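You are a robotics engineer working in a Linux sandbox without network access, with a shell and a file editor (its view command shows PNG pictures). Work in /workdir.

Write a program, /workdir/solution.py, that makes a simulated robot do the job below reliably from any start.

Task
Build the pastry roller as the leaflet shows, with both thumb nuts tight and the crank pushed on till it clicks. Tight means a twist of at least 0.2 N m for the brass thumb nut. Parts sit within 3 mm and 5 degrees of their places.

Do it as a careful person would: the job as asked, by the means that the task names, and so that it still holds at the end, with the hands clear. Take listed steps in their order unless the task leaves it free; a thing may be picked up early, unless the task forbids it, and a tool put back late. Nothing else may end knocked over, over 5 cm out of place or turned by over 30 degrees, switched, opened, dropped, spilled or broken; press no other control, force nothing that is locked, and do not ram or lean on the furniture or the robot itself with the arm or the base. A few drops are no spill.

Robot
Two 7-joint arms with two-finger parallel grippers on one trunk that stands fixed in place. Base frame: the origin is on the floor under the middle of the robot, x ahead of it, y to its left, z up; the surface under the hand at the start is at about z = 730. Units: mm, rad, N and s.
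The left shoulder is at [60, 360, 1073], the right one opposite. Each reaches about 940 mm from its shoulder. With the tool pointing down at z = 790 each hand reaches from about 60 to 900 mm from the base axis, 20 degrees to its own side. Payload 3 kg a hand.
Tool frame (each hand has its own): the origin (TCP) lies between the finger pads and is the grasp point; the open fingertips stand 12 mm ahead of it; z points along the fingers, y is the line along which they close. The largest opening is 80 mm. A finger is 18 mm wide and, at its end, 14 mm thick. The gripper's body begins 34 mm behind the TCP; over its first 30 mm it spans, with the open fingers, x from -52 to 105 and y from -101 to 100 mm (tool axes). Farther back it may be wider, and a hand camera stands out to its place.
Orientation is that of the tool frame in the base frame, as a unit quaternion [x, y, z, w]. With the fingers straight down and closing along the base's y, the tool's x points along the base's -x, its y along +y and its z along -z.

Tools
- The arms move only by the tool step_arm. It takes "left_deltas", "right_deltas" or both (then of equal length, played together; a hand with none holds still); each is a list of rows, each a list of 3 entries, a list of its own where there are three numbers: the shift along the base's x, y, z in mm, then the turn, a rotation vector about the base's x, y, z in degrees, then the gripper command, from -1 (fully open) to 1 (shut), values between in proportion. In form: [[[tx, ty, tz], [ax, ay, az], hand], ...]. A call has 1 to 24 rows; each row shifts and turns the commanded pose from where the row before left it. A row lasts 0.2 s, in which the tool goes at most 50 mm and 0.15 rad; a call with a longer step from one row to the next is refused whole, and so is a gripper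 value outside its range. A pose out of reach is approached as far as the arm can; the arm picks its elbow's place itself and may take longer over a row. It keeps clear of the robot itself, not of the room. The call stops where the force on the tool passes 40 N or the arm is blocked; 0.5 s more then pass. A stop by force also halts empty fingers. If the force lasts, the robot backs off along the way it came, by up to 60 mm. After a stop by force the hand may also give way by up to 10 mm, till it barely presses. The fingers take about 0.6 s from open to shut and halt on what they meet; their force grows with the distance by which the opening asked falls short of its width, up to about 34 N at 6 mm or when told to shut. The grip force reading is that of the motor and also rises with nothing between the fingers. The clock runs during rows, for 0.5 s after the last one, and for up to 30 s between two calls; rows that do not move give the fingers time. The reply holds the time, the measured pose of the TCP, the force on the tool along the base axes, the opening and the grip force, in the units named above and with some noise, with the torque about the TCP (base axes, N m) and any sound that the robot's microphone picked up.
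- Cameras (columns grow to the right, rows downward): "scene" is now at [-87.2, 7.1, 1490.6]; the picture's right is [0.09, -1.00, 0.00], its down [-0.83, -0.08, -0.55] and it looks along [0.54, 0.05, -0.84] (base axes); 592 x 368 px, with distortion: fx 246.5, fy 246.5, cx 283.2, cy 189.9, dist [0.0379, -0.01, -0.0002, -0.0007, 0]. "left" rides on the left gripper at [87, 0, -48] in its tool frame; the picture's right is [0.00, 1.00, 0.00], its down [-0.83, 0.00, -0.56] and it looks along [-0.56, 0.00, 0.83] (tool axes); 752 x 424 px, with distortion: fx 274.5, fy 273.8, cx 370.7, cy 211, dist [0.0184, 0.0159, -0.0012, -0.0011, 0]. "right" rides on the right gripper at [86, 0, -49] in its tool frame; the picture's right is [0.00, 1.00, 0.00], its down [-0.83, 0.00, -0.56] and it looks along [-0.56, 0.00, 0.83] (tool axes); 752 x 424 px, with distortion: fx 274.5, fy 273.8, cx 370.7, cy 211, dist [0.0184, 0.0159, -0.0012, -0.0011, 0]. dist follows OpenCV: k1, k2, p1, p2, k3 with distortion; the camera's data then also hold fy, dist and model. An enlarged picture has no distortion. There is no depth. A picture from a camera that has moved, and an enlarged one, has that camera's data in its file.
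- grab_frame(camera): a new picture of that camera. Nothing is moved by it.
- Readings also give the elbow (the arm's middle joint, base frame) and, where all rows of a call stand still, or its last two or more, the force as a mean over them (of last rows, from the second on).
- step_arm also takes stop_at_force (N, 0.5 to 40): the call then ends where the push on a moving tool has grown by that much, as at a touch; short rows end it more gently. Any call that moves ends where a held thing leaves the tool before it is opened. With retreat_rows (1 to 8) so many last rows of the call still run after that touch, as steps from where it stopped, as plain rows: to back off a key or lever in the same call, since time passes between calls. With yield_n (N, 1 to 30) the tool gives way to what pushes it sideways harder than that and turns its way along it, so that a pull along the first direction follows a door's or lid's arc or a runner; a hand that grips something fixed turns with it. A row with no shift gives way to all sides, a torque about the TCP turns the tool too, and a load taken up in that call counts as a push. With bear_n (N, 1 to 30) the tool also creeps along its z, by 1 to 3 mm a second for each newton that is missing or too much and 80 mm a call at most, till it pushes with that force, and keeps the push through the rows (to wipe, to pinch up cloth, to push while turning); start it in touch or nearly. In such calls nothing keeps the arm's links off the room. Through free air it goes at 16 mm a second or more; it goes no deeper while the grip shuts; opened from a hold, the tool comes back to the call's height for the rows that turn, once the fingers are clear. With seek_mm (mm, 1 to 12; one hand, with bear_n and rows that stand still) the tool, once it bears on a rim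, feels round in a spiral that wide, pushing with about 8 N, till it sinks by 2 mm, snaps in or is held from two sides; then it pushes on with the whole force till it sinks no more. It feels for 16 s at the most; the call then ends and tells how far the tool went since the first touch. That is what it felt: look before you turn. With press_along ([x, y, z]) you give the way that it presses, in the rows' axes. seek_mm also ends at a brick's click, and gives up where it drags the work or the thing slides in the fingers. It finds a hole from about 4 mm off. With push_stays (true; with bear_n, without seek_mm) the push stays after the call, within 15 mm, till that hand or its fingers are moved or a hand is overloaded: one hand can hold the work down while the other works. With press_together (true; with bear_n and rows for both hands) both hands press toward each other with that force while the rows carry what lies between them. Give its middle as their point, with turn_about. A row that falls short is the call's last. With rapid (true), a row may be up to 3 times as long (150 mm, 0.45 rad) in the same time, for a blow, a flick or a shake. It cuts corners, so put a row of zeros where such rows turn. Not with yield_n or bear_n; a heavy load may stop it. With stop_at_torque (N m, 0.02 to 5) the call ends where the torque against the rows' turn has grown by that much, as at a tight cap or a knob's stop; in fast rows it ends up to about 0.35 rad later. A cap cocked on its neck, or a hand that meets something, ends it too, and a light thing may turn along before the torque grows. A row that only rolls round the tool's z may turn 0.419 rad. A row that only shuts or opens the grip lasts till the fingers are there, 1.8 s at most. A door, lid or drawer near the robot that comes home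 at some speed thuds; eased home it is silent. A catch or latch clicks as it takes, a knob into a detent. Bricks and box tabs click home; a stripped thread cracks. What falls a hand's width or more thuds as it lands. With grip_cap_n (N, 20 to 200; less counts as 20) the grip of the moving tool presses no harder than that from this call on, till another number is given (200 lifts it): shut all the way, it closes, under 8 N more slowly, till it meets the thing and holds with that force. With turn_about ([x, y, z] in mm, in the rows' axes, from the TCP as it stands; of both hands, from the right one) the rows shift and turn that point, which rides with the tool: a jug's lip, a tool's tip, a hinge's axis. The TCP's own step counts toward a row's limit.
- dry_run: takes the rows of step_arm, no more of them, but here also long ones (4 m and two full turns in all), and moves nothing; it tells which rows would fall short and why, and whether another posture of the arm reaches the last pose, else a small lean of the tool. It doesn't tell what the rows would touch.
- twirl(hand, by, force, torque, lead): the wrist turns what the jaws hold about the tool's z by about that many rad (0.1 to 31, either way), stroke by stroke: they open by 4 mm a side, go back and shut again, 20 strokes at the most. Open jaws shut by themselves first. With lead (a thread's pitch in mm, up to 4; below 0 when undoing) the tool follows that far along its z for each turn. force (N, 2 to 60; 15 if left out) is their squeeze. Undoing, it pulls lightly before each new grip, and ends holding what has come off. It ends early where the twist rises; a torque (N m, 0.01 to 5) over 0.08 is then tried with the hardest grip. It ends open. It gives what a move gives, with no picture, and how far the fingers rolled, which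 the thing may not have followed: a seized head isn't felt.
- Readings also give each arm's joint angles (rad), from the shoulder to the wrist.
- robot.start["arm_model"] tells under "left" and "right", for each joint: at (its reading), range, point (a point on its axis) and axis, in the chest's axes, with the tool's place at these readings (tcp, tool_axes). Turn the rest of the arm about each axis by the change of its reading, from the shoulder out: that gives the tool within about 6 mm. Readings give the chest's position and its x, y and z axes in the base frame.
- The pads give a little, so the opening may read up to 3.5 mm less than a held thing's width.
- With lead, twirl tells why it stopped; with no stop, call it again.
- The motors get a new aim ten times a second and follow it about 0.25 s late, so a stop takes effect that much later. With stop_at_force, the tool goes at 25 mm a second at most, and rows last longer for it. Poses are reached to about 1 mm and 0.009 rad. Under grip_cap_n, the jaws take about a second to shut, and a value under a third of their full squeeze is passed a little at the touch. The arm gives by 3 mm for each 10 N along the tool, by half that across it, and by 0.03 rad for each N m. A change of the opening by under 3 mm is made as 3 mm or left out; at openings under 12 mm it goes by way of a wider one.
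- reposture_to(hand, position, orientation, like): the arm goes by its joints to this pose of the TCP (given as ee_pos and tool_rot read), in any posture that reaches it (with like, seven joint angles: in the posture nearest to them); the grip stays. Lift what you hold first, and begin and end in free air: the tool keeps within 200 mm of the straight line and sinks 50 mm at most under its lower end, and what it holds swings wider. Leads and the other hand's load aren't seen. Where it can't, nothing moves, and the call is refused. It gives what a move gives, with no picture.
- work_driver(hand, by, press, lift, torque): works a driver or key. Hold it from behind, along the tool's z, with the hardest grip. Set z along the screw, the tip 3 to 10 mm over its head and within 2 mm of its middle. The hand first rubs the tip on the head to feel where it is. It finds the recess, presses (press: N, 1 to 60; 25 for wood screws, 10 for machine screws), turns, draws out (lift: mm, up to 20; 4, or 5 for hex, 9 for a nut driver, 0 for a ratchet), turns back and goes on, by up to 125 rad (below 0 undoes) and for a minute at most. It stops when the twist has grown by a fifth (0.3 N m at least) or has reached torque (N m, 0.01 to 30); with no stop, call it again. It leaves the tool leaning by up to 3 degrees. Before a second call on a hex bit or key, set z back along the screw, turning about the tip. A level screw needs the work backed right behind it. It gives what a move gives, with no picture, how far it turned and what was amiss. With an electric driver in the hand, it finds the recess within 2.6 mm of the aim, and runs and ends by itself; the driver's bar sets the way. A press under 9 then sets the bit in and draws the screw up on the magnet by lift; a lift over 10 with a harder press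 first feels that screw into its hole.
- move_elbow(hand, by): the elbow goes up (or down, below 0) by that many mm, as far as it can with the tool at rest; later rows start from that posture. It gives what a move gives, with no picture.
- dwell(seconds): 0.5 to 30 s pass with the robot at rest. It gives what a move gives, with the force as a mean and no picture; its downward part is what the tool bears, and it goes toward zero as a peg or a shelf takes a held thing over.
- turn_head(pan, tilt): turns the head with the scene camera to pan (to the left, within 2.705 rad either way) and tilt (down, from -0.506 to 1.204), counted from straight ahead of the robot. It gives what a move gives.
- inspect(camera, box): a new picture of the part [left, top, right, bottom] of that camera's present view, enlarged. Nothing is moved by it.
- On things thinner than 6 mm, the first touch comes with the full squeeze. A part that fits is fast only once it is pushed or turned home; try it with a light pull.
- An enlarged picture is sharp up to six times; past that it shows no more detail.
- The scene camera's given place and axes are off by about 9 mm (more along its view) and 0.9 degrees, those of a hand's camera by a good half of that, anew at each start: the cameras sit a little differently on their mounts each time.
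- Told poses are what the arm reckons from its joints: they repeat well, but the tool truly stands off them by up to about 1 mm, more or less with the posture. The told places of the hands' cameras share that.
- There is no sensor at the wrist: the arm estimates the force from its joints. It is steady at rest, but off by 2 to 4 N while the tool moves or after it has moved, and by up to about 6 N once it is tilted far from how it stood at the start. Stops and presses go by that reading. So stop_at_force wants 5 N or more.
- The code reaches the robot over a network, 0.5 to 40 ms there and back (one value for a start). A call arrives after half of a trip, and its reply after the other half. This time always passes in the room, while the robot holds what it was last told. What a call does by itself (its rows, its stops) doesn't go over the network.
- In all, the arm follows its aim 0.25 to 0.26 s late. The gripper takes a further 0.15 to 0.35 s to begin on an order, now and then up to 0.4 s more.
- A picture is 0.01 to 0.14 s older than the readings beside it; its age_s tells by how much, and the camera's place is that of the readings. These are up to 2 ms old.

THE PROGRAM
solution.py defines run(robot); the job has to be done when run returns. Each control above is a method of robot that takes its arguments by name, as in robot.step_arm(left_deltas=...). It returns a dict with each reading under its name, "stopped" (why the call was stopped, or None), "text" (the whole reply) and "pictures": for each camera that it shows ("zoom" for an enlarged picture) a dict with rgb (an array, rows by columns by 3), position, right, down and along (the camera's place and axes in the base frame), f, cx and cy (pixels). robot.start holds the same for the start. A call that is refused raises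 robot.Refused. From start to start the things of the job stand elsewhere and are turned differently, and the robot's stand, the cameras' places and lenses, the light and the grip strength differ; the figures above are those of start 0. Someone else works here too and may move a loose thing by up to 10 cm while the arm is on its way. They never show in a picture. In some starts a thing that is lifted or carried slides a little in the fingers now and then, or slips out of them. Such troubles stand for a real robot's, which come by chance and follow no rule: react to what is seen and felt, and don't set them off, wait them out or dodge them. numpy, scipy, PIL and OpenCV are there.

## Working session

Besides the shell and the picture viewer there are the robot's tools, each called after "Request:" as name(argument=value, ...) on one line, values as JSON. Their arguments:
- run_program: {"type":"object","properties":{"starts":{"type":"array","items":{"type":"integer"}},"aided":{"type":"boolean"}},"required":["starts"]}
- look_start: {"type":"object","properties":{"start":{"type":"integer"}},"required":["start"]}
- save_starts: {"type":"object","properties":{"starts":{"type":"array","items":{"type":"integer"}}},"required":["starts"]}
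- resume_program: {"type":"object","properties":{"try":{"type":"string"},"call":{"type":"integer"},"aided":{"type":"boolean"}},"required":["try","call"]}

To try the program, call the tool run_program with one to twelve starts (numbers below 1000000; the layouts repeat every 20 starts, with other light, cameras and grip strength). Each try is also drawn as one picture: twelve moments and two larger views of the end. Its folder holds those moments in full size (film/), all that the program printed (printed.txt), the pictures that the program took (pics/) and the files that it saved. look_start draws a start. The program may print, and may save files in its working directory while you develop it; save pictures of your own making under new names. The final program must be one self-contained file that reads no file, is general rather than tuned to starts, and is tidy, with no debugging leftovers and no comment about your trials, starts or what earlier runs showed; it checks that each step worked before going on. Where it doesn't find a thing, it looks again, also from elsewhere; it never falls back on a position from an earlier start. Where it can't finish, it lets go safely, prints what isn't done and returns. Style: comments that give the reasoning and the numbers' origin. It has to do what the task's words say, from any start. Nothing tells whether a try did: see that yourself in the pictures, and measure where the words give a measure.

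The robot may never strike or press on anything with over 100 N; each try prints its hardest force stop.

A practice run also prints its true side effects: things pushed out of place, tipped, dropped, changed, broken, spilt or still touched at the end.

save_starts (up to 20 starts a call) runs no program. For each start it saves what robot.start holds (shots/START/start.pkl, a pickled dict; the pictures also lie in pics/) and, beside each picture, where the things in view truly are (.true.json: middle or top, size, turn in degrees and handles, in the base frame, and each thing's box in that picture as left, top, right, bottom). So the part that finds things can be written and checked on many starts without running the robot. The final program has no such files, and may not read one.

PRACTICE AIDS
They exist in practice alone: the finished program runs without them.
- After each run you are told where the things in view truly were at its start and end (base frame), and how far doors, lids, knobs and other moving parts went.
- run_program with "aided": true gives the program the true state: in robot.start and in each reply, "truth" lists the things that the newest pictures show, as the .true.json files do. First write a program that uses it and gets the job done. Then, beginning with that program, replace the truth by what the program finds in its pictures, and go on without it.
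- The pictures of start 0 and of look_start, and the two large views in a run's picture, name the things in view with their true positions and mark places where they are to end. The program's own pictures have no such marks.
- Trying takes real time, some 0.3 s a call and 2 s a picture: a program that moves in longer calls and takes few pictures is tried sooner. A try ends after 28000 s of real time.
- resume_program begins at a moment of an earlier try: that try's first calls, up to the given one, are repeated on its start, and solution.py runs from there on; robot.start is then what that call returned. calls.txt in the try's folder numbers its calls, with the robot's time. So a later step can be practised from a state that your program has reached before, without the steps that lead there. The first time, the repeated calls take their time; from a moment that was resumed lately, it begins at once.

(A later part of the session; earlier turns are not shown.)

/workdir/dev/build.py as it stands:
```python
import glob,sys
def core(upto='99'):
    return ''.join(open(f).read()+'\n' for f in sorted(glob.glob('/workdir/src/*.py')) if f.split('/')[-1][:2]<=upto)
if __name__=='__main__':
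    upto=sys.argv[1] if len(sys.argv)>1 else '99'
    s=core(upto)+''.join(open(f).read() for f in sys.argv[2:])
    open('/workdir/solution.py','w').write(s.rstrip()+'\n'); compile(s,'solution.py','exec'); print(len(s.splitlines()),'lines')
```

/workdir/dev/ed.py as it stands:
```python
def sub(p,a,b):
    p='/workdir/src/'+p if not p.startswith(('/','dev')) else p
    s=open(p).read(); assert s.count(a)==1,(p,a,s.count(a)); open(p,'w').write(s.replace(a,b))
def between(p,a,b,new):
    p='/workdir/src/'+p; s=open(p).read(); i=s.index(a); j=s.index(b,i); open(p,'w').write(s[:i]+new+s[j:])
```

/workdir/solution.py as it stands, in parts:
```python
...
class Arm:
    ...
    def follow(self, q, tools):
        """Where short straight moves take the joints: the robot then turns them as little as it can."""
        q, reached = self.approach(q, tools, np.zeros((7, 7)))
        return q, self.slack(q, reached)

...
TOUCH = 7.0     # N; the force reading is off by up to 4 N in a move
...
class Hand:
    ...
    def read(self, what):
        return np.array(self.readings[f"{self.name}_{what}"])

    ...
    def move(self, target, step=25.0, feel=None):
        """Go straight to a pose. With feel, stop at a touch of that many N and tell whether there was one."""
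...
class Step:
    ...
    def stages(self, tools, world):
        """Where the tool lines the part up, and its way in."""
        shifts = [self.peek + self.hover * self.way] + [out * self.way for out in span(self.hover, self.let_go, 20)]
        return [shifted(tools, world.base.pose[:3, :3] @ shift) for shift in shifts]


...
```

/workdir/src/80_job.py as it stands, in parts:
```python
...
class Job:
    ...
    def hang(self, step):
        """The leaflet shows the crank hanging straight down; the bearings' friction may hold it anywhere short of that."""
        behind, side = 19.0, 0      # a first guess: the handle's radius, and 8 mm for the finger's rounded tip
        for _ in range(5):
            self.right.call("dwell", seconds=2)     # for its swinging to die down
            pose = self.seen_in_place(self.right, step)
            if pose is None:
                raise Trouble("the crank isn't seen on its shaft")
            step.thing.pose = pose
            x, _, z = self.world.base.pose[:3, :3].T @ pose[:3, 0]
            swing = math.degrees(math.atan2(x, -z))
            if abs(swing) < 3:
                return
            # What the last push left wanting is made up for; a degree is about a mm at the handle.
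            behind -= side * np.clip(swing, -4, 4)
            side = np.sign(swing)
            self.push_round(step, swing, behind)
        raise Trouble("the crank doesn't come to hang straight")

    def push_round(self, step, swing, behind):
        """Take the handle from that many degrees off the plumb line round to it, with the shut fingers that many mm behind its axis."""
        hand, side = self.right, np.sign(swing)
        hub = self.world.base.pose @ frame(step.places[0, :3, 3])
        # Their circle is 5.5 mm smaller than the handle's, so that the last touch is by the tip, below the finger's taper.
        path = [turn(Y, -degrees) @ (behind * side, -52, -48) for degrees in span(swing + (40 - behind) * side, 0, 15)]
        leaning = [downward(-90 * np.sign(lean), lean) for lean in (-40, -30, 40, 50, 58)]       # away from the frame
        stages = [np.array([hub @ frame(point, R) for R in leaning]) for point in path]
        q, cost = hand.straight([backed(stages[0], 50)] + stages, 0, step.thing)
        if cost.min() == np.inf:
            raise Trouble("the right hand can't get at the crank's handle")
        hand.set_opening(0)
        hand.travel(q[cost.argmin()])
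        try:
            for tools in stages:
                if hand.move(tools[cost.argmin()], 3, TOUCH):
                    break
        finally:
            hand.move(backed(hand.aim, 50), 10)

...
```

View /tmp/a.png

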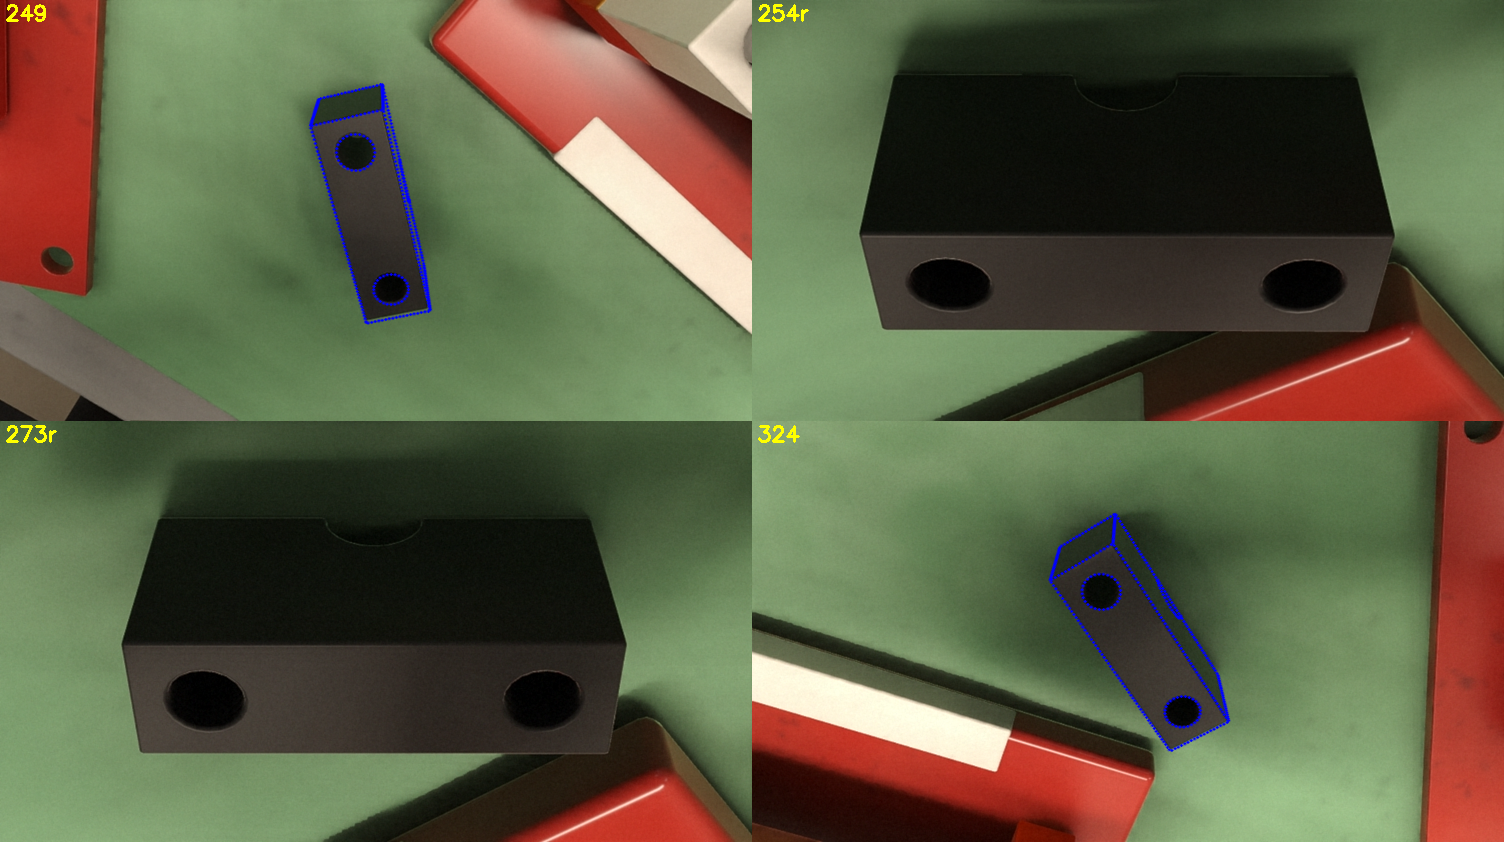

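```bash
cd /workdir; export OMP_NUM_THREADS=1; cp -r src /tmp/src_038; python - <<'EOF'
exec(open('/workdir/dev/ed.py').read())
sub('80_job.py','''        behind, side = 19.0, 0      # a first guess: the handle's radius, and 8 mm for the finger's rounded tip
        for _ in range(5):
''','''        behind, side = {1: 18.0, -1: 18.0}, None        # a first guess: the handle's radius, and 7 mm for the finger's rounded tip
        for allowed in np.linspace(3, 4.5, 7):      # degrees, of the 5 that the task allows
''')
sub('80_job.py','''            if abs(swing) < 3:
                return
            # What the last push left wanting is made up for; a degree is about a mm at the handle.
            behind -= side * np.clip(swing, -4, 4)
            side = np.sign(swing)
            self.push_round(step, swing, behind)
''','''            if abs(swing) < allowed:
                return
            # A degree is about a mm at the handle. Half of what a push leaves wanting is made up for in the next from its side.
            if side:
                behind[side] -= side * np.clip(swing, -4, 4) / 2
            side = np.sign(swing)
            self.push_round(step, swing, behind[side])
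''')
sub('80_job.py','''            for tools in stages:
                if hand.move(tools[cost.argmin()], 3, TOUCH):''','''            for tools in stages:        # the last stretch is slow, so that the crank doesn't swing on
                if hand.move(tools[cost.argmin()], 1 if tools is stages[-1] else 3, TOUCH):''')
EOF
python dev/build.py; python - <<'EOF'
import ast,re,collections
s=open('/workdir/solution.py').read(); T=ast.parse(s)
names=set()
for n in ast.walk(T):
    if isinstance(n,(ast.FunctionDef,ast.ClassDef)): names.add(n.name)
    elif isinstance(n,ast.Name) and isinstance(n.ctx,ast.Store): names.add(n.id)
    elif isinstance(n,ast.Attribute) and isinstance(n.ctx,ast.Store): names.add(n.attr)
    elif isinstance(n,ast.alias): names.add((n.asname or n.name).split('.')[0])
    elif isinstance(n,ast.arg): names.add(n.arg)
used=collections.Counter()
for n in ast.walk(T):
    if isinstance(n,ast.Name) and isinstance(n.ctx,ast.Load): used[n.id]+=1
    elif isinstance(n,ast.Attribute) and isinstance(n.ctx,ast.Load): used[n.attr]+=1
print('unused',sorted(x for x in names if not used[x]))
for f in ast.walk(T):
    if isinstance(f,ast.FunctionDef):
        st={n.id for n in ast.walk(f) if isinstance(n,ast.Name) and isinstance(n.ctx,ast.Store)}|{a.arg for a in f.args.args}
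        ld={n.id for n in ast.walk(f) if isinstance(n,ast.Name) and isinstance(n.ctx,ast.Load)}
        if st-ld-{'_','self'}: print(f.name,st-ld-{'_','self'})
print('longest',max(map(len,s.splitlines())), re.findall(r'(?i)open\(|pickle|truth|start \d|trial|debug',s))
EOF
cat src/10_geometry.py src/30_fit.py
```

```text
2071 lines
unused ['_', '__init__', 'run']
longest 141 []
import contextlib
import functools
import itertools
import math

import cv2
import numpy as np
from scipy.spatial.transform import Rotation

# ---------------------------------------------------------------- frames

X, Y, Z = np.eye(3)


def unit(v):
    return v / np.linalg.norm(v, axis=-1, keepdims=True)


def spin(rotvec):
    return cv2.Rodrigues(np.asarray(rotvec, float))[0]


def turn(axis, degrees):
    return spin(np.asarray(axis) * math.radians(degrees))


def rotvec(R):
    return Rotation.from_matrix(R).as_rotvec()


def angle(a, b):
    """Degrees between two directions."""
    return math.degrees(math.atan2(np.linalg.norm(np.cross(a, b)), np.dot(a, b)))


def frame(p=(0, 0, 0), R=np.eye(3)):
    T = np.eye(4)
    T[:3, :3], T[:3, 3] = R, p
    return T


def inverse(T):
    return np.linalg.inv(T)


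def carry(T, points):
    """Points moved by a pose; a stack of poses gives a stack of results."""
    shift = T[:3, 3] if T.ndim == 2 else T[:, None, :3, 3]
    return np.asarray(points, float) @ np.swapaxes(T[..., :3, :3], -1, -2) + shift


def shifted(T, by):
    """A pose moved without turning; stacks of poses or of shifts give a stack."""
    by = np.asarray(by, float)
    out = T + np.zeros(by.shape[:-1] + (4, 4))
    out[..., :3, 3] += by
    return out


def backed(tools, by):
    """Tools drawn back along their fingers."""
    return shifted(tools, -by * tools[..., :3, 2])


def lean_of(tools):
    """Degrees by which tools point away from straight down."""
    return np.degrees(np.arccos(np.clip(-tools[..., 2, 2], -1, 1)))


def downward(yaw, lean=0.0):
    """A tool that points down; a lean above 0 raises the side with the camera."""
    return turn(Z, yaw) @ turn(Y, lean) @ np.diag([-1.0, 1.0, -1.0])


def heading(v):
    return math.degrees(math.atan2(v[1], v[0]))


def span(a, b, step):
    """Evenly spaced values from a to b, both ends included, at most a step apart."""
    return np.linspace(a, b, max(2, math.ceil(np.linalg.norm(np.subtract(b, a)) / step) + 1))


# ---------------------------------------------------------------- solids


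class Box:
    def __init__(self, x, y, z):
        self.low, self.high = np.array([x, y, z], float).T

    def distance(self, p):
        d = np.abs(p - (self.low + self.high) / 2) - (self.high - self.low) / 2
        return np.linalg.norm(np.maximum(d, 0), axis=-1) + np.minimum(d.max(-1), 0)

    def hides(self, p, ray):
        """Whether the solid lies between each point p and p + ray."""
        ray = np.where(np.abs(ray) < 1e-9, 1e-9, ray)
        a, b = (self.low + 0.1 - p) / ray, (self.high - 0.1 - p) / ray
        return np.maximum(np.minimum(a, b).max(1), 0) < np.minimum(np.maximum(a, b).min(1), 1)

    def corners(self):
        return np.array(list(itertools.product(*zip(self.low, self.high))))

    def edges(self, step):
        return [line(a, b, step) for a, b in itertools.combinations(self.corners(), 2) if np.count_nonzero(a - b) == 1]

    def skin(self, step):
        grid = np.array(list(itertools.product(*(span(a, b, step) for a, b in zip(self.low, self.high)))))
        return grid[self.distance(grid) > -1e-6]


class Cylinder:
    """Runs along coordinate axis number k, through the point at, from ends[0] to ends[1]."""

    def __init__(self, k, at, radius, ends):
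        self.k, self.radius, self.ends = k, radius, sorted(ends)
        self.axis = np.eye(3)[k]
        self.at = np.array(at, float) * (1 - self.axis)

    def distance(self, p):
        d = np.stack([np.linalg.norm((p - self.at) * (1 - self.axis), axis=-1) - self.radius,
                      np.maximum(self.ends[0] - p[..., self.k], p[..., self.k] - self.ends[1])], -1)
        return np.linalg.norm(np.maximum(d, 0), axis=-1) + np.minimum(d.max(-1), 0)

    def hides(self, p, ray):
        o, d = (p - self.at) * (1 - self.axis), ray * (1 - self.axis)
        a, b = (d * d).sum(1) + 1e-9, (o * d).sum(1)
        root = np.sqrt(np.maximum(b * b - a * ((o * o).sum(1) - (self.radius - 0.1) ** 2), 0))
        along = np.where(np.abs(ray[:, self.k]) < 1e-9, 1e-9, ray[:, self.k])
        s, t = (self.ends[0] + 0.1 - p[:, self.k]) / along, (self.ends[1] - 0.1 - p[:, self.k]) / along
        enter = np.maximum(np.maximum((-b - root) / a, np.minimum(s, t)), 0)
        return enter < np.minimum(np.minimum((root - b) / a, np.maximum(s, t)), 1)

    def rim(self, where, step, radius=None):
        return circle(self.at + where * self.axis, self.k, radius or self.radius, step)

    def edges(self, step):
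        return [self.rim(end, step) for end in self.ends]

    def outline(self, eye, step):
        """The two lines along which the eye sees the round side end."""
        out = (eye - self.at) * (1 - self.axis)
        cos = self.radius / max(np.linalg.norm(out), self.radius + 1e-6)
        out = unit(out + 1e-9 * (1 - self.axis))
        feet = [self.at + self.radius * (cos * out + s * math.sqrt(1 - cos ** 2) * np.cross(self.axis, out)) for s in (-1, 1)]
        return [line(f + self.ends[0] * self.axis, f + self.ends[1] * self.axis, step) for f in feet]

    def skin(self, step):
        return np.vstack([self.rim(where, step)[:, :3] for where in span(*self.ends, step)])


def line(a, b, step):
    """Rows of point and tangent along a straight edge."""
    a, b = np.array(a, float), np.array(b, float)
    n = max(1, round(np.linalg.norm(b - a) / step))
    return np.hstack([a + np.outer((np.arange(n) + 0.5) / n, b - a), np.tile(unit(b - a), (n, 1))])


def circle(centre, k, radius, step):
    u, v = np.eye(3)[(k + 1) % 3], np.eye(3)[(k + 2) % 3]
    t = np.linspace(0, 2 * np.pi, 4 * max(3, round(np.pi * radius / step / 2)), endpoint=False)[:, None]
    return np.hstack([centre + radius * (np.cos(t) * u + np.sin(t) * v), np.cos(t) * v - np.sin(t) * u])


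class Shape:
    """Solids less cuts, with the edges that a camera sees of them; marks are further edges."""

    def __init__(self, solids, cuts=(), marks=(), step=2.0):
        self.solids, self.cuts, self.step = list(solids), list(cuts), step
        sharp = np.vstack([e for s in self.solids + self.cuts for e in s.edges(step)])
        self.sharp = np.vstack([sharp[np.abs(self.distance(sharp[:, :3])) < 0.05], *marks])
        self.skin = np.vstack([s.skin(max(5.0, 1.5 * step)) for s in self.solids])
        self.radius = np.linalg.norm(self.skin, axis=1).max()

    def distance(self, p):
        d = np.min([s.distance(p) for s in self.solids], 0)
        return np.max([d] + [-c.distance(p) for c in self.cuts], 0)

    def hides(self, p, eye):
        return np.any([s.hides(p, eye - p) for s in self.solids], 0)

    def seen_from(self, eye):
        round_sides = [e for s in self.solids if isinstance(s, Cylinder) for e in s.outline(eye, self.step)]
        edges = np.vstack([self.sharp, *round_sides])
        return edges[~self.hides(edges[:, :3], eye)]


def hidden_by(solids, points, eye):
    """Which points these shapes, each with its pose, hide from the eye."""
    out = np.zeros(len(points), bool)
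    for shape, T in solids:
        back = inverse(T)
        out |= shape.hides(carry(back, points), carry(back, eye))
    return out


class Assembly:
    """Shapes with their poses, seen as one. Those after the first have some play, so fewer of their points count."""

    def __init__(self, solids):
        self.solids = solids

    def seen_from(self, eye):
        seen = [(shape.seen_from(carry(inverse(T), eye))[::3 if k else 1], T) for k, (shape, T) in enumerate(self.solids)]
        edges = np.vstack([np.hstack([carry(T, e[:, :3]), e[:, 3:] @ T[:3, :3].T]) for e, T in seen])
        return edges[~hidden_by(self.solids, edges[:, :3], eye)]

# ---------------------------------------------------------------- pictures and edge fitting


EDGE = 0.6      # a step in square-root brightness that is half believed: some 13 grey levels at mid grey


class View:
    """One undistorted picture, with the camera's pose as told and the mount that corrects it."""

    def __init__(self, picture, mount, blockers=()):
        self.rgb = picture["rgb"]
        self.f, self.centre = picture["f"], np.array([picture["cx"], picture["cy"]])
        axes = np.column_stack([picture["right"], picture["down"], picture["along"]])
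        self.told = frame(picture["position"], Rotation.from_matrix(axes).as_matrix())
        self.mount, self.blockers = mount, list(blockers)
        self.size = np.array(self.rgb.shape[1::-1])

    @property
    def pose(self):
        return self.told @ self.mount

    def project(self, points):
        p = carry(inverse(self.pose), points)
        return self.centre + self.f * p[..., :2] / np.maximum(p[..., 2:], 1.0)

    def inside(self, uv, margin=2):
        return np.all((uv > margin) & (uv < self.size - 1 - margin), -1)

    def on_plane(self, uv, z):
        pose = self.pose
        uv = np.asarray(uv, float)
        ray = np.concatenate([(uv - self.centre) / self.f, np.ones_like(uv[..., :1])], -1) @ pose[:3, :3].T
        return pose[:3, 3] + ray * (z - pose[2, 3]) / np.minimum(ray[..., 2:], -1e-3)

    def scale(self, point):
        """Pixels per mm at a point."""
        return self.f / max(carry(inverse(self.pose), point)[2], 1.0)

    def blurred(self, sigma):
        """Square-root brightness, which evens out the grain and shows the edges of dark parts, and the blur taken."""
        sigma = blur_step(sigma)
        return blurred(self, sigma), sigma

    def edge_field(self, sigma):
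        return edge_field(self, blur_step(sigma))

    def hidden(self, points, others=()):
        return hidden_by(self.blockers + list(others), points, self.pose[:3, 3])

    def edges_of(self, shape, T, others=()):
        """The shape's visible edge points, their pixels and the edge's normals in the picture."""
        edges = shape.seen_from(carry(inverse(T), self.pose[:3, 3]))
        points = carry(T, edges[:, :3])
        uv = self.project(points)
        along = self.project(points + 0.1 * edges[:, 3:] @ T[:3, :3].T) - uv
        keep = self.inside(uv) & (np.linalg.norm(along, axis=1) > 0.02 * self.scale(T[:3, 3]))
        keep[keep] = ~self.hidden(points[keep], others)
        return points[keep], uv[keep], unit(along[keep])[:, ::-1] * [1, -1]


def blur_step(sigma):
    """Blurs come in steps, so that they can be used again."""
    return 0.8 * 2 ** (max(0, round(2 * math.log2(max(sigma, 0.1) / 0.8))) / 2)


@functools.lru_cache(16)
def blurred(view, sigma):
    return cv2.GaussianBlur(np.sqrt(view.rgb.astype(np.float32) + 8), (0, 0), sigma)


@functools.lru_cache(8)
def edge_field(view, sigma):
    """Per pixel, the doubled direction of the edge there; its length goes toward 1 for a clear edge."""
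    gy, gx = np.multiply(np.gradient(blurred(view, sigma), axis=(0, 1)), 2.5 * sigma)
    field = np.dstack([(gx * gx - gy * gy).sum(2), 2 * (gx * gy).sum(2)])
    field /= (gx * gx + gy * gy).sum(2, keepdims=True) + EDGE ** 2
    field = cv2.GaussianBlur(field, (0, 0), sigma)
    field[[0, -1]] = field[:, [0, -1]] = 0
    return field


def sample(image, uv):
    uv = uv.astype(np.float32)
    return cv2.remap(image, uv[..., 0], uv[..., 1], cv2.INTER_LINEAR, borderMode=cv2.BORDER_REPLICATE)


class Match:
    """For each visible edge point of a shape, the picture's edge within reach mm of it."""

    def __init__(self, view, shape, T, reach, others=()):
        points, uv, self.normal = view.edges_of(shape, T, others)
        self.view, self.local = view, carry(inverse(T), points)
        self.reach = max(reach * view.scale(T[:3, 3]), 2.0)
        self.found, self.weight, self.miss = uv, np.zeros(len(uv)), np.zeros(len(uv))
        if not len(uv):
            return
        image, sigma = view.blurred(self.reach / 6)
        offsets = np.linspace(-1.25, 1.25, 31) * self.reach
        across = uv[:, None] + offsets[None, :, None] * self.normal[:, None]
        along = 1.5 * sigma * self.normal[:, None, ::-1] * [1, -1]
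        rows = [sample(image, across + k * along) for k in (-1, 0, 1)]
        # Slopes are scaled to the height of the step behind them; change along the edge counts against it.
        slope = np.linalg.norm(np.gradient(sum(rows) / 3, offsets, axis=1), axis=2) * 2.5 * sigma
        askew = np.linalg.norm(rows[2] - rows[0], axis=2) / 3 * 2.5
        slope = np.maximum(slope - 0.5 * askew, 0)
        peak = (slope[:, 1:-1] >= slope[:, :-2]) & (slope[:, 1:-1] > slope[:, 2:])
        strength = slope[:, 1:-1] ** 2 / (slope[:, 1:-1] ** 2 + EDGE ** 2)
        merit = peak * strength * slope[:, 1:-1] ** 0.3 * np.exp(-(offsets[1:-1] / self.reach) ** 2)
        i, k = np.arange(len(uv)), merit.argmax(1) + 1
        a, b, c = slope[i, k - 1], slope[i, k], slope[i, k + 1]
        self.miss = offsets[k] + (offsets[1] - offsets[0]) * np.clip((a - c) / (2 * (a - 2 * b + c) - 1e-9), -1, 1)
        self.found = uv + self.miss[:, None] * self.normal
        self.weight = (peak * strength)[i, k - 1]

    def support(self):
        """Per point, how well an edge of the picture lies right on it."""
        return self.weight * np.exp(-(2 * self.miss / self.reach) ** 2)

    def equations(self, T):
        """Weighted misses in mm, and their change with the thing's pose and with the camera's mount."""
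        pose, f = self.view.pose, self.view.f
        points = carry(T, self.local)
        p = carry(inverse(pose), points)
        miss = ((self.found - self.view.centre - f * p[:, :2] / p[:, 2:]) * self.normal).sum(1)
        weight = np.sqrt(self.weight) / (1 + (3 * miss / self.reach) ** 2)
        g = np.column_stack([self.normal, -(self.normal * p[:, :2]).sum(1) / p[:, 2]]) * weight[:, None]
        world = g @ pose[:3, :3].T
        return (weight * miss * p[:, 2] / f, np.hstack([world, np.cross(points - T[:3, 3], world)]),
                -np.hstack([g, np.cross(p, g)]))


def nudged(T, step):
    return frame(T[:3, 3] + step[:3], spin(step[3:6]) @ T[:3, :3])


def gap_between(T, other):
    return np.r_[other[:3, 3] - T[:3, 3], rotvec(other[:3, :3] @ T[:3, :3].T)]


def fit(shape, T, views, reaches, trust, others=(), axes=np.eye(3)):
    """Pull a pose onto the pictures' edges. trust is how far, in mm and degrees about the given
    axes, the first pose may be off. Returns the pose and the share of its edges that are there."""
    first = T
    # Neighbouring edge points err together, so each counts as if it were 1 mm off.
    hold = np.diag(1 / (np.array(trust) * np.repeat([1, np.pi / 180], 3))) @ np.kron(np.eye(2), axes.T)
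    for reach in reaches:
        matches = [Match(view, shape, T, reach, others) for view in views]
        for _ in range(4):
            parts = [m.equations(T) for m in matches]
            J = np.vstack([p[1] for p in parts] + [hold])
            miss = np.concatenate([p[0] for p in parts] + [hold @ gap_between(T, first)])
            T = nudged(T, np.linalg.solve(J.T @ J, J.T @ miss))
    return T, support(shape, T, views, others)


def support(shape, T, views, others=(), reach=1.5):
    """The share of the edges that are there. Those of the worst direction count for half,
    as a long straight edge or a ribbed surface answers for one direction of any shape."""
    found, wanted = 0.0, 15.0
    for match in (Match(view, shape, T, reach, others) for view in views):
        n, there = match.normal, match.support()
        worst = np.linalg.eigvals(np.linalg.solve(n.T @ n + 2 * np.eye(2), (n.T * there) @ n)).real.min()
        found += (there.sum() + worst * len(n)) / 2
        wanted += len(n)
    return found / wanted


def explained(shape, T, edges, views, others):
    """How many edge points a pose accounts for beyond the quarter that chance gives."""
    return (edges - 0.25) * sum(len(view.edges_of(shape, T, others)[0]) for view in views)


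def search(shape, poses, radius, tolerance, views, others=()):
    """Slide each pose about on its level; return the shifted poses and how well each one's edges then fit."""
    steps = span(-radius, radius, 1.4 * tolerance)
    shifts = np.array([(x, y, 0) for x in steps for y in steps if math.hypot(x, y) <= 1.1 * radius])
    scores, counts = np.zeros((len(poses), len(shifts))), np.full(len(poses), 10.0)
    for view, (k, T) in itertools.product(views, enumerate(poses)):
        points, _, normal = view.edges_of(shape, T, others)
        if len(points):
            some = np.linspace(0, len(points) - 1, min(len(points), 90)).astype(int)
            nx, ny = normal[some].T
            field = view.edge_field(tolerance * view.scale(T[:3, 3]) / 2)
            found = sample(field, view.project(points[some] + shifts[:, None]))
            scores[k] += found[..., 0] @ (nx * nx - ny * ny) + found[..., 1] @ (2 * nx * ny)
            counts[k] += len(some)
    return shifted(np.array(poses), shifts[scores.argmax(1)]), scores.max(1) / counts


def calibrate(shape, T, views):
    """Find a camera's mount, which its views share, along with the pose of a thing that stands on the board.

    The mount may be off by some 15 mm, too much to tell edges apart, so each view is first fitted alone.
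    """
    mount = views[0].mount
    poses = [fit(shape, search(shape, [T], 25, 4, [view])[0][0], [view], (12, 8, 8, 5, 3), (20, 20, 20, 1, 1, 1))[0] for view in views]
    for reach in (8, 8, 5, 3, 2, 2, 1.5, 1, 1):
        matches = [Match(view, shape, pose, reach) for view, pose in zip(views, poses)]
        for _ in range(6):
            miss, by_pose, by_mount = (np.concatenate(p) for p in zip(*(m.equations(T) for m in matches)))
            # From above, a higher thing and a lower camera look much alike, so the thing's height is held.
            J = np.vstack([np.hstack([by_pose, by_mount]), 30 * np.eye(12)[2]])
            step = np.linalg.solve(J.T @ J + 1e-3 * np.eye(12), J.T @ np.r_[miss, 30 * (BOARD_TOP - T[2, 3])])
            T = nudged(T, step[:6])
            mount[:] = mount @ frame(step[6:9], spin(step[9:]))
        poses = [T] * len(views)
    return T, np.quantile([support(shape, T, [view]) for view in views], 0.2)
```

```bash
cd /workdir; export OMP_NUM_THREADS=1; python - <<'EOF'
exec(open('/workdir/dev/ed.py').read())
sub('10_geometry.py','import contextlib\n','''"""Builds the pastry roller in the leaflet's order, tightens its thumb nuts and clicks its crank on.

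The hands' cameras find everything, by fitting the edges of simple solid models to their pictures.
Each part is looked at where it lies, in the fingers and in its place; only then does the next follow.
A part that has slipped out or been moved is looked for anew, and one that lies the wrong way up is
laid down and taken again till it can go in. Poses are 4 x 4 matrices in the robot's base frame, in mm.
"""
import contextlib
''')
EOF
python dev/build.py; cp solution.py /tmp/solution_final1.py; python -c "
import solution, time; print(solution.run)"; rm -rf __pycache__
```

```text
2078 lines
<function run at 0x7fdd6d5f7420>
```

Request:
run_program(starts=[143,144,145,146,147,148,149,150])

```text
start 143: the program ran to its end; ended at 1077 s after 508 calls; force stops 0; side effects: none; picture: runs/039_start143/film.png
truly, at the start (base frame, mm): bronze seat block middle [381.0, 33.0, 752.0], turned -176.0 degrees; bronze seat block middle [562.0, -100.0, 752.0], turned -61.0 degrees; white spacer block middle [375.0, 135.0, 759.0], turned 5.0 degrees; white spacer block middle [273.0, -34.0, 757.0], turned 66.0 degrees; black cover block middle [495.0, -98.0, 751.0], turned -178.0 degrees; black cover block middle [294.0, -95.0, 751.0], turned 95.0 degrees; wooden roller middle [561.0, 312.0, 758.0], turned 180.0 degrees; steel drive roller middle [471.0, 301.0, 758.0], turned 180.0 degrees; red top plate middle [317.0, 294.0, 750.0], turned -81.0 degrees; brass thumb nut middle [603.0, -257.0, 748.0], turned 124.0 degrees; brass thumb nut middle [575.0, -316.0, 748.0], turned 131.0 degrees; roller crank middle [371.0, -291.0, 749.0], turned 0.0 degrees; roller leaflet middle [766.0, -3.0, 863.0], turned -93.0 degrees; roller base middle [475.0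, 57.0, 806.0], turned -90.0 degrees; green prep board middle [445.0, 37.0, 737.0], turned -90.0 degrees
truly, at the end (base frame, mm): bronze seat block middle [476.0, -14.0, 768.0], turned 90.0 degrees; bronze seat block middle [475.0, 126.0, 768.0], turned -90.0 degrees; white spacer block middle [476.0, 127.0, 803.0], turned 90.0 degrees; white spacer block middle [476.0, -13.0, 803.0], turned 89.0 degrees; black cover block middle [476.0, 127.0, 836.0], turned 90.0 degrees; black cover block middle [476.0, -13.0, 836.0], turned 90.0 degrees; wooden roller middle [476.0, 56.0, 782.0], turned -180.0 degrees; steel drive roller middle [475.0, 47.0, 823.0], turned 180.0 degrees; red top plate middle [476.0, 57.0, 861.0], turned -90.0 degrees; brass thumb nut middle [495.0, -13.0, 865.0], turned -170.0 degrees; brass thumb nut middle [455.0, 127.0, 865.0], turned 132.0 degrees; roller crank middle [476.0, -63.0, 797.0], turned 0.0 degrees
The pastry roller is built.

start 144: the program ran to its end; ended at 1171 s after 550 calls; force stops 0; side effects: none; picture: runs/039_start144/film.png
truly, at the start (base frame, mm): bronze seat block middle [545.0, -9.0, 752.0], turned 148.0 degrees; bronze seat block middle [579.0, -284.0, 749.0], turned -30.0 degrees; white spacer block middle [241.0, -228.0, 759.0], turned -160.0 degrees; white spacer block middle [400.0, -376.0, 759.0], turned 22.0 degrees; black cover block middle [459.0, -299.0, 751.0], turned 119.0 degrees; black cover block middle [414.0, -219.0, 751.0], turned -79.0 degrees; wooden roller middle [511.0, 262.0, 758.0], turned 180.0 degrees; steel drive roller middle [421.0, 251.0, 758.0], turned 180.0 degrees; red top plate middle [292.0, 174.0, 750.0], turned -19.0 degrees; brass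 thumb nut middle [357.0, -149.0, 748.0], turned 35.0 degrees; brass thumb nut middle [247.0, -387.0, 748.0], turned -150.0 degrees; roller crank middle [321.0, -341.0, 749.0], turned 0.0 degrees; roller base middle [425.0, 7.0, 806.0], turned -90.0 degrees; roller leaflet middle [718.0, 26.0, 863.0], turned -86.0 degrees; green prep board middle [395.0, -13.0, 737.0], turned -90.0 degrees
truly, at the end (base frame, mm): bronze seat block middle [424.0, 77.0, 768.0], turned -90.0 degrees; bronze seat block middle [425.0, -63.0, 768.0], turned -90.0 degrees; white spacer block middle [425.0, -63.0, 803.0], turned 90.0 degrees; white spacer block middle [424.0, 77.0, 803.0], turned -90.0 degrees; black cover block middle [425.0, 77.0, 836.0], turned -90.0 degrees; black cover block middle [425.0, -62.0, 836.0], turned -89.0 degrees; wooden roller middle [425.0, 7.0, 782.0], turned -180.0 degrees; steel drive roller middle [424.0, -3.0, 823.0], turned -180.0 degrees; red top plate middle [424.0, 8.0, 861.0], turned -90.0 degrees; brass thumb nut middle [445.0, -63.0, 865.0], turned 66.0 degrees; brass thumb nut middle [404.0, 77.0, 865.0], turned -65.0 degrees; roller crank middle [426.0, -112.0, 797.0], turned 1.0 degrees
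Trying again: the right camera can't get there.
Trying again: the left camera can't get there.
Trying again: the crank has slipped out.
The pastry roller is built.

start 145: the program ran to its end; ended at 1581 s after 785 calls; force stops 0; side effects: none; picture: runs/039_start145/film.png
truly, at the start (base frame, mm): bronze seat block middle [443.0, 18.0, 752.0], turned 179.0 degrees; bronze seat block middle [372.0, -116.0, 752.0], turned 40.0 degrees; white spacer block middle [654.0, -293.0, 759.0], turned -127.0 degrees; white spacer block middle [627.0, -111.0, 759.0], turned 142.0 degrees; black cover block middle [337.0, 69.0, 751.0], turned 132.0 degrees; black cover block middle [598.0, -377.0, 749.0], turned 25.0 degrees; wooden roller middle [611.0, 312.0, 758.0], turned 180.0 degrees; steel drive roller middle [521.0, 301.0, 758.0], turned 180.0 degrees; red top plate middle [340.0, 235.0, 750.0], turned 103.0 degrees; brass thumb nut middle [513.0, -407.0, 740.0], turned -39.0 degrees; brass thumb nut middle [357.0, -245.0, 748.0], turned -85.0 degrees; roller crank middle [421.0, -291.0, 749.0], turned 0.0 degrees; roller leaflet middle [806.0, 46.0, 863.0], turned -94.0 degrees; roller base middle [525.0, 57.0, 806.0], turned -90.0 degrees; green prep board middle [495.0, 37.0, 737.0], turned -90.0 degrees
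truly, at the end (base frame, mm): bronze seat block middle [525.0, 127.0, 768.0], turned -90.0 degrees; bronze seat block middle [525.0, -13.0, 768.0], turned -90.0 degrees; white spacer block middle [525.0, -14.0, 803.0], turned -90.0 degrees; white spacer block middle [526.0, 126.0, 803.0], turned 90.0 degrees; black cover block middle [525.0, -14.0, 836.0], turned -90.0 degrees; black cover block middle [525.0, 126.0, 836.0], turned -90.0 degrees; wooden roller middle [525.0, 56.0, 782.0], turned 180.0 degrees; steel drive roller middle [525.0, 45.0, 823.0], turned 180.0 degrees; red top plate middle [525.0, 56.0, 861.0], turned 90.0 degrees; brass thumb nut middle [545.0, -13.0, 865.0], turned 22.0 degrees; brass thumb nut middle [505.0, 127.0, 865.0], turned -111.0 degrees; roller crank middle [525.0, -65.0, 797.0], turned 1.0 degrees
Trying again: the bronze seat block doesn't lie as it did.
Trying again: the bronze seat block has slipped out.
Trying again: the white spacer block isn't seen clearly where it was.
Trying again: the black cover block has slipped out.
Trying again: the thumb nut has slipped out.
The pastry roller is built.

start 146: the program ran to its end; ended at 1104 s after 496 calls; force stops 0; side effects: none; picture: runs/039_start146/film.png
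truly, at the start (base frame, mm): bronze seat block middle [579.0, -314.0, 749.0], turned 91.0 degrees; bronze seat block middle [338.0, -93.0, 752.0], turned 6.0 degrees; white spacer block middle [573.0, -379.0, 757.0], turned -147.0 degrees; white spacer block middle [526.0, -209.0, 759.0], turned 15.0 degrees; black cover block middle [232.0, -64.0, 751.0], turned 124.0 degrees; black cover block middle [380.0, -412.0, 751.0], turned 119.0 degrees; wooden roller middle [511.0, 262.0, 758.0], turned -180.0 degrees; steel drive roller middle [421.0, 251.0, 758.0], turned 180.0 degrees; red top plate middle [279.0, 179.0, 750.0], turned -26.0 degrees; brass thumb nut middle [396.0, -137.0, 748.0], turned -61.0 degrees; brass thumb nut middle [503.0, -313.0, 748.0], turned 99.0 degrees; roller crank middle [322.0, -341.0, 749.0], turned 0.0 degrees; roller leaflet middle [716.0, 41.0, 863.0], turned -94.0 degrees; roller base middle [425.0, 7.0, 806.0], turned -90.0 degrees; green prep board middle [395.0, -13.0, 737.0], turned -90.0 degrees
truly, at the end (base frame, mm): bronze seat block middle [425.0, 77.0, 768.0], turned 90.0 degrees; bronze seat block middle [425.0, -63.0, 768.0], turned -90.0 degrees; white spacer block middle [424.0, -64.0, 803.0], turned 90.0 degrees; white spacer block middle [425.0, 77.0, 803.0], turned -90.0 degrees; black cover block middle [424.0, -63.0, 836.0], turned -89.0 degrees; black cover block middle [424.0, 77.0, 836.0], turned 90.0 degrees; wooden roller middle [424.0, 6.0, 782.0], turned 0.0 degrees; steel drive roller middle [424.0, -4.0, 823.0], turned 180.0 degrees; red top plate middle [424.0, 7.0, 861.0], turned -90.0 degrees; brass thumb nut middle [445.0, -63.0, 865.0], turned -51.0 degrees; brass thumb nut middle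 [405.0, 77.0, 865.0], turned 59.0 degrees; roller crank middle [424.0, -114.0, 797.0], turned 29.0 degrees
The pastry roller is built.

start 147: the program ran to its end; ended at 1122 s after 505 calls; force stops 0; side effects: none; picture: runs/039_start147/film.png
truly, at the start (base frame, mm): bronze seat block middle [517.0, -449.0, 752.0], turned 20.0 degrees; bronze seat block middle [392.0, -360.0, 752.0], turned -7.0 degrees; white spacer block middle [302.0, 25.0, 759.0], turned 54.0 degrees; white spacer block middle [429.0, -255.0, 759.0], turned -158.0 degrees; black cover block middle [267.0, -453.0, 751.0], turned 76.0 degrees; black cover block middle [518.0, -58.0, 751.0], turned 31.0 degrees; wooden roller middle [511.0, 212.0, 758.0], turned 180.0 degrees; steel drive roller middle [421.0, 201.0, 758.0], turned 180.0 degrees; red top plate middle [298.0, 164.0, 750.0], turned 46.0 degrees; brass thumb nut middle [320.0, -224.0, 748.0], turned 72.0 degrees; brass thumb nut middle [235.0, -183.0, 748.0], turned 42.0 degrees; roller crank middle [321.0, -391.0, 749.0], turned 0.0 degrees; roller leaflet middle [729.0, -44.0, 863.0], turned -96.0 degrees; roller base middle [425.0, -43.0, 806.0], turned -90.0 degrees; green prep board middle [395.0, -63.0, 737.0], turned -90.0 degrees
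truly, at the end (base frame, mm): bronze seat block middle [425.0, 27.0, 768.0], turned 90.0 degrees; bronze seat block middle [425.0, -113.0, 768.0], turned -90.0 degrees; white spacer block middle [425.0, 27.0, 803.0], turned 91.0 degrees; white spacer block middle [425.0, -113.0, 803.0], turned 90.0 degrees; black cover block middle [425.0, -113.0, 836.0], turned 90.0 degrees; black cover block middle [425.0, 27.0, 836.0], turned 90.0 degrees; wooden roller middle [425.0, -43.0, 782.0], turned 180.0 degrees; steel drive roller middle [424.0, -54.0, 823.0], turned -180.0 degrees; red top plate middle [424.0, -44.0, 861.0], turned 90.0 degrees; brass thumb nut middle [445.0, -113.0, 865.0], turned 22.0 degrees; brass thumb nut middle [405.0, 27.0, 865.0], turned 118.0 degrees; roller crank middle [425.0, -164.0, 797.0], turned 0.0 degrees
Trying again: the right camera can't get there.
Trying again: the left camera can't get there.
The pastry roller is built.

start 148: the program ran to its end; ended at 1110 s after 513 calls; force stops 1, the hardest at 40 N; side effects: none; picture: runs/039_start148/film.png
truly, at the start (base frame, mm): bronze seat block middle [455.0, -111.0, 752.0], turned -90.0 degrees; bronze seat block middle [357.0, -421.0, 750.0], turned -37.0 degrees; white spacer block middle [547.0, -130.0, 759.0], turned -148.0 degrees; white spacer block middle [552.0, -219.0, 759.0], turned -34.0 degrees; black cover block middle [291.0, -222.0, 751.0], turned -11.0 degrees; black cover block middle [596.0, -43.0, 751.0], turned -171.0 degrees; wooden roller middle [561.0, 262.0, 758.0], turned 180.0 degrees; steel drive roller middle [471.0, 251.0, 758.0], turned 180.0 degrees; red top plate middle [317.0, 188.0, 750.0], turned -61.0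 degrees; brass thumb nut middle [534.0, -388.0, 748.0], turned 174.0 degrees; brass thumb nut middle [388.0, -222.0, 748.0], turned 120.0 degrees; roller crank middle [371.0, -341.0, 749.0], turned 0.0 degrees; roller leaflet middle [776.0, 20.0, 863.0], turned -88.0 degrees; green prep board middle [445.0, -13.0, 737.0], turned -90.0 degrees; roller base middle [475.0, 7.0, 806.0], turned -90.0 degrees
truly, at the end (base frame, mm): bronze seat block middle [475.0, 76.0, 768.0], turned -90.0 degrees; bronze seat block middle [476.0, -64.0, 768.0], turned -89.0 degrees; white spacer block middle [476.0, -63.0, 803.0], turned -89.0 degrees; white spacer block middle [476.0, 76.0, 803.0], turned -90.0 degrees; black cover block middle [476.0, -63.0, 836.0], turned 90.0 degrees; black cover block middle [475.0, 76.0, 836.0], turned 90.0 degrees; wooden roller middle [476.0, 6.0, 782.0], turned -180.0 degrees; steel drive roller middle [475.0, -4.0, 823.0], turned -180.0 degrees; red top plate middle [475.0, 7.0, 861.0], turned -90.0 degrees; brass thumb nut middle [455.0, 77.0, 865.0], turned -99.0 degrees; brass thumb nut middle [495.0, -63.0, 865.0], turned 88.0 degrees; roller crank middle [476.0, -114.0, 797.0], turned 1.0 degrees
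The pastry roller is built.

start 149: the program ran to its end; ended at 1270 s after 614 calls; force stops 0; side effects: none; picture: runs/039_start149/film.png
truly, at the start (base frame, mm): bronze seat block middle [564.0, -208.0, 752.0], turned -150.0 degrees; bronze seat block middle [821.0, -264.0, 751.0], turned -131.0 degrees; white spacer block middle [780.0, -40.0, 759.0], turned 76.0 degrees; white spacer block middle [500.0, -122.0, 759.0], turned -156.0 degrees; black cover block middle [677.0, -74.0, 751.0], turned -58.0 degrees; black cover block middle [722.0, -368.0, 750.0], turned 53.0 degrees; wooden roller middle [761.0, 312.0, 758.0], turned -180.0 degrees; steel drive roller middle [671.0, 301.0, 758.0], turned 180.0 degrees; red top plate middle [548.0, 36.0, 750.0], turned -83.0 degrees; brass thumb nut middle [489.0, -297.0, 748.0], turned -92.0 degrees; brass thumb nut middle [837.0, -342.0, 743.0], turned 93.0 degrees; roller crank middle [572.0, -291.0, 749.0], turned 0.0 degrees; roller base middle [675.0, 57.0, 806.0], turned -90.0 degrees; green prep board middle [645.0, 37.0, 737.0], turned -90.0 degrees
truly, at the end (base frame, mm): bronze seat block middle [675.0, -13.0, 768.0], turned 90.0 degrees; bronze seat block middle [675.0, 127.0, 768.0], turned -90.0 degrees; white spacer block middle [675.0, 127.0, 803.0], turned -90.0 degrees; white spacer block middle [676.0, -12.0, 803.0], turned 90.0 degrees; black cover block middle [675.0, 127.0, 836.0], turned 90.0 degrees; black cover block middle [676.0, -13.0, 836.0], turned 91.0 degrees; wooden roller middle [676.0, 57.0, 782.0], turned -180.0 degrees; steel drive roller middle [675.0, 47.0, 823.0], turned -180.0 degrees; red top plate middle [675.0, 58.0, 861.0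], turned -90.0 degrees; brass thumb nut middle [695.0, -13.0, 865.0], turned 159.0 degrees; brass thumb nut middle [655.0, 127.0, 865.0], turned 67.0 degrees; roller crank middle [676.0, -62.0, 797.0], turned 0.0 degrees
Trying again: the thumb nut isn't seen clearly in the fingers.
The pastry roller is built.

start 150: the program ran to its end; ended at 1243 s after 591 calls; force stops 0; side effects: none; picture: runs/039_start150/film.png
truly, at the start (base frame, mm): bronze seat block middle [469.0, 39.0, 752.0], turned -1.0 degrees; bronze seat block middle [485.0, -211.0, 752.0], turned -67.0 degrees; white spacer block middle [655.0, -200.0, 759.0], turned -4.0 degrees; white spacer block middle [398.0, -231.0, 759.0], turned 98.0 degrees; black cover block middle [563.0, -107.0, 751.0], turned -102.0 degrees; black cover block middle [575.0, -309.0, 751.0], turned 101.0 degrees; wooden roller middle [661.0, 312.0, 758.0], turned 180.0 degrees; steel drive roller middle [571.0, 301.0, 758.0], turned 180.0 degrees; red top plate middle [389.0, 179.0, 750.0], turned -80.0 degrees; brass thumb nut middle [391.0, -317.0, 748.0], turned 11.0 degrees; brass thumb nut middle [357.0, -171.0, 743.0], turned -90.0 degrees; roller crank middle [471.0, -291.0, 749.0], turned 0.0 degrees; roller base middle [575.0, 57.0, 806.0], turned -90.0 degrees; roller leaflet middle [863.0, 130.0, 863.0], turned -90.0 degrees; green prep board middle [545.0, 37.0, 737.0], turned -90.0 degrees
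truly, at the end (base frame, mm): bronze seat block middle [575.0, 126.0, 768.0], turned 90.0 degrees; bronze seat block middle [575.0, -14.0, 768.0], turned 90.0 degrees; white spacer block middle [575.0, -14.0, 803.0], turned -91.0 degrees; white spacer block middle [576.0, 126.0, 803.0], turned 90.0 degrees; black cover block middle [576.0, 126.0, 836.0], turned -90.0 degrees; black cover block middle [575.0, -14.0, 836.0], turned 90.0 degrees; wooden roller middle [575.0, 56.0, 782.0], turned -180.0 degrees; steel drive roller middle [575.0, 45.0, 823.0], turned 180.0 degrees; red top plate middle [575.0, 57.0, 861.0], turned -90.0 degrees; brass thumb nut middle [555.0, 127.0, 865.0], turned 157.0 degrees; brass thumb nut middle [595.0, -13.0, 865.0], turned 80.0 degrees; roller crank middle [576.0, -65.0, 797.0], turned 0.0 degrees
Trying again: the thumb nut isn't seen clearly where it was.
The pastry roller is built.
```

```bash
cd /workdir; cmp solution.py /tmp/solution_final1.py && echo same; ls runs/039_start148 | head; ls runs/039_start148/film | tail -4; grep -n -i -E "limit|force|stop" runs/039_start148/calls.txt | head; head -c 600 runs/039_start148/printed.txt; awk '{print $4}' runs/039_start148/calls.txt | sort | uniq -c
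```

```text
same
calls.txt
film
film.png
pics
printed.txt
solution.py
08_496s.png
09_784s.png
10_958s.png
11_1110s.png
The pastry roller is built.
      2 dwell
    123 inspect
    185 reposture_to
    197 step_arm
      6 twirl
```

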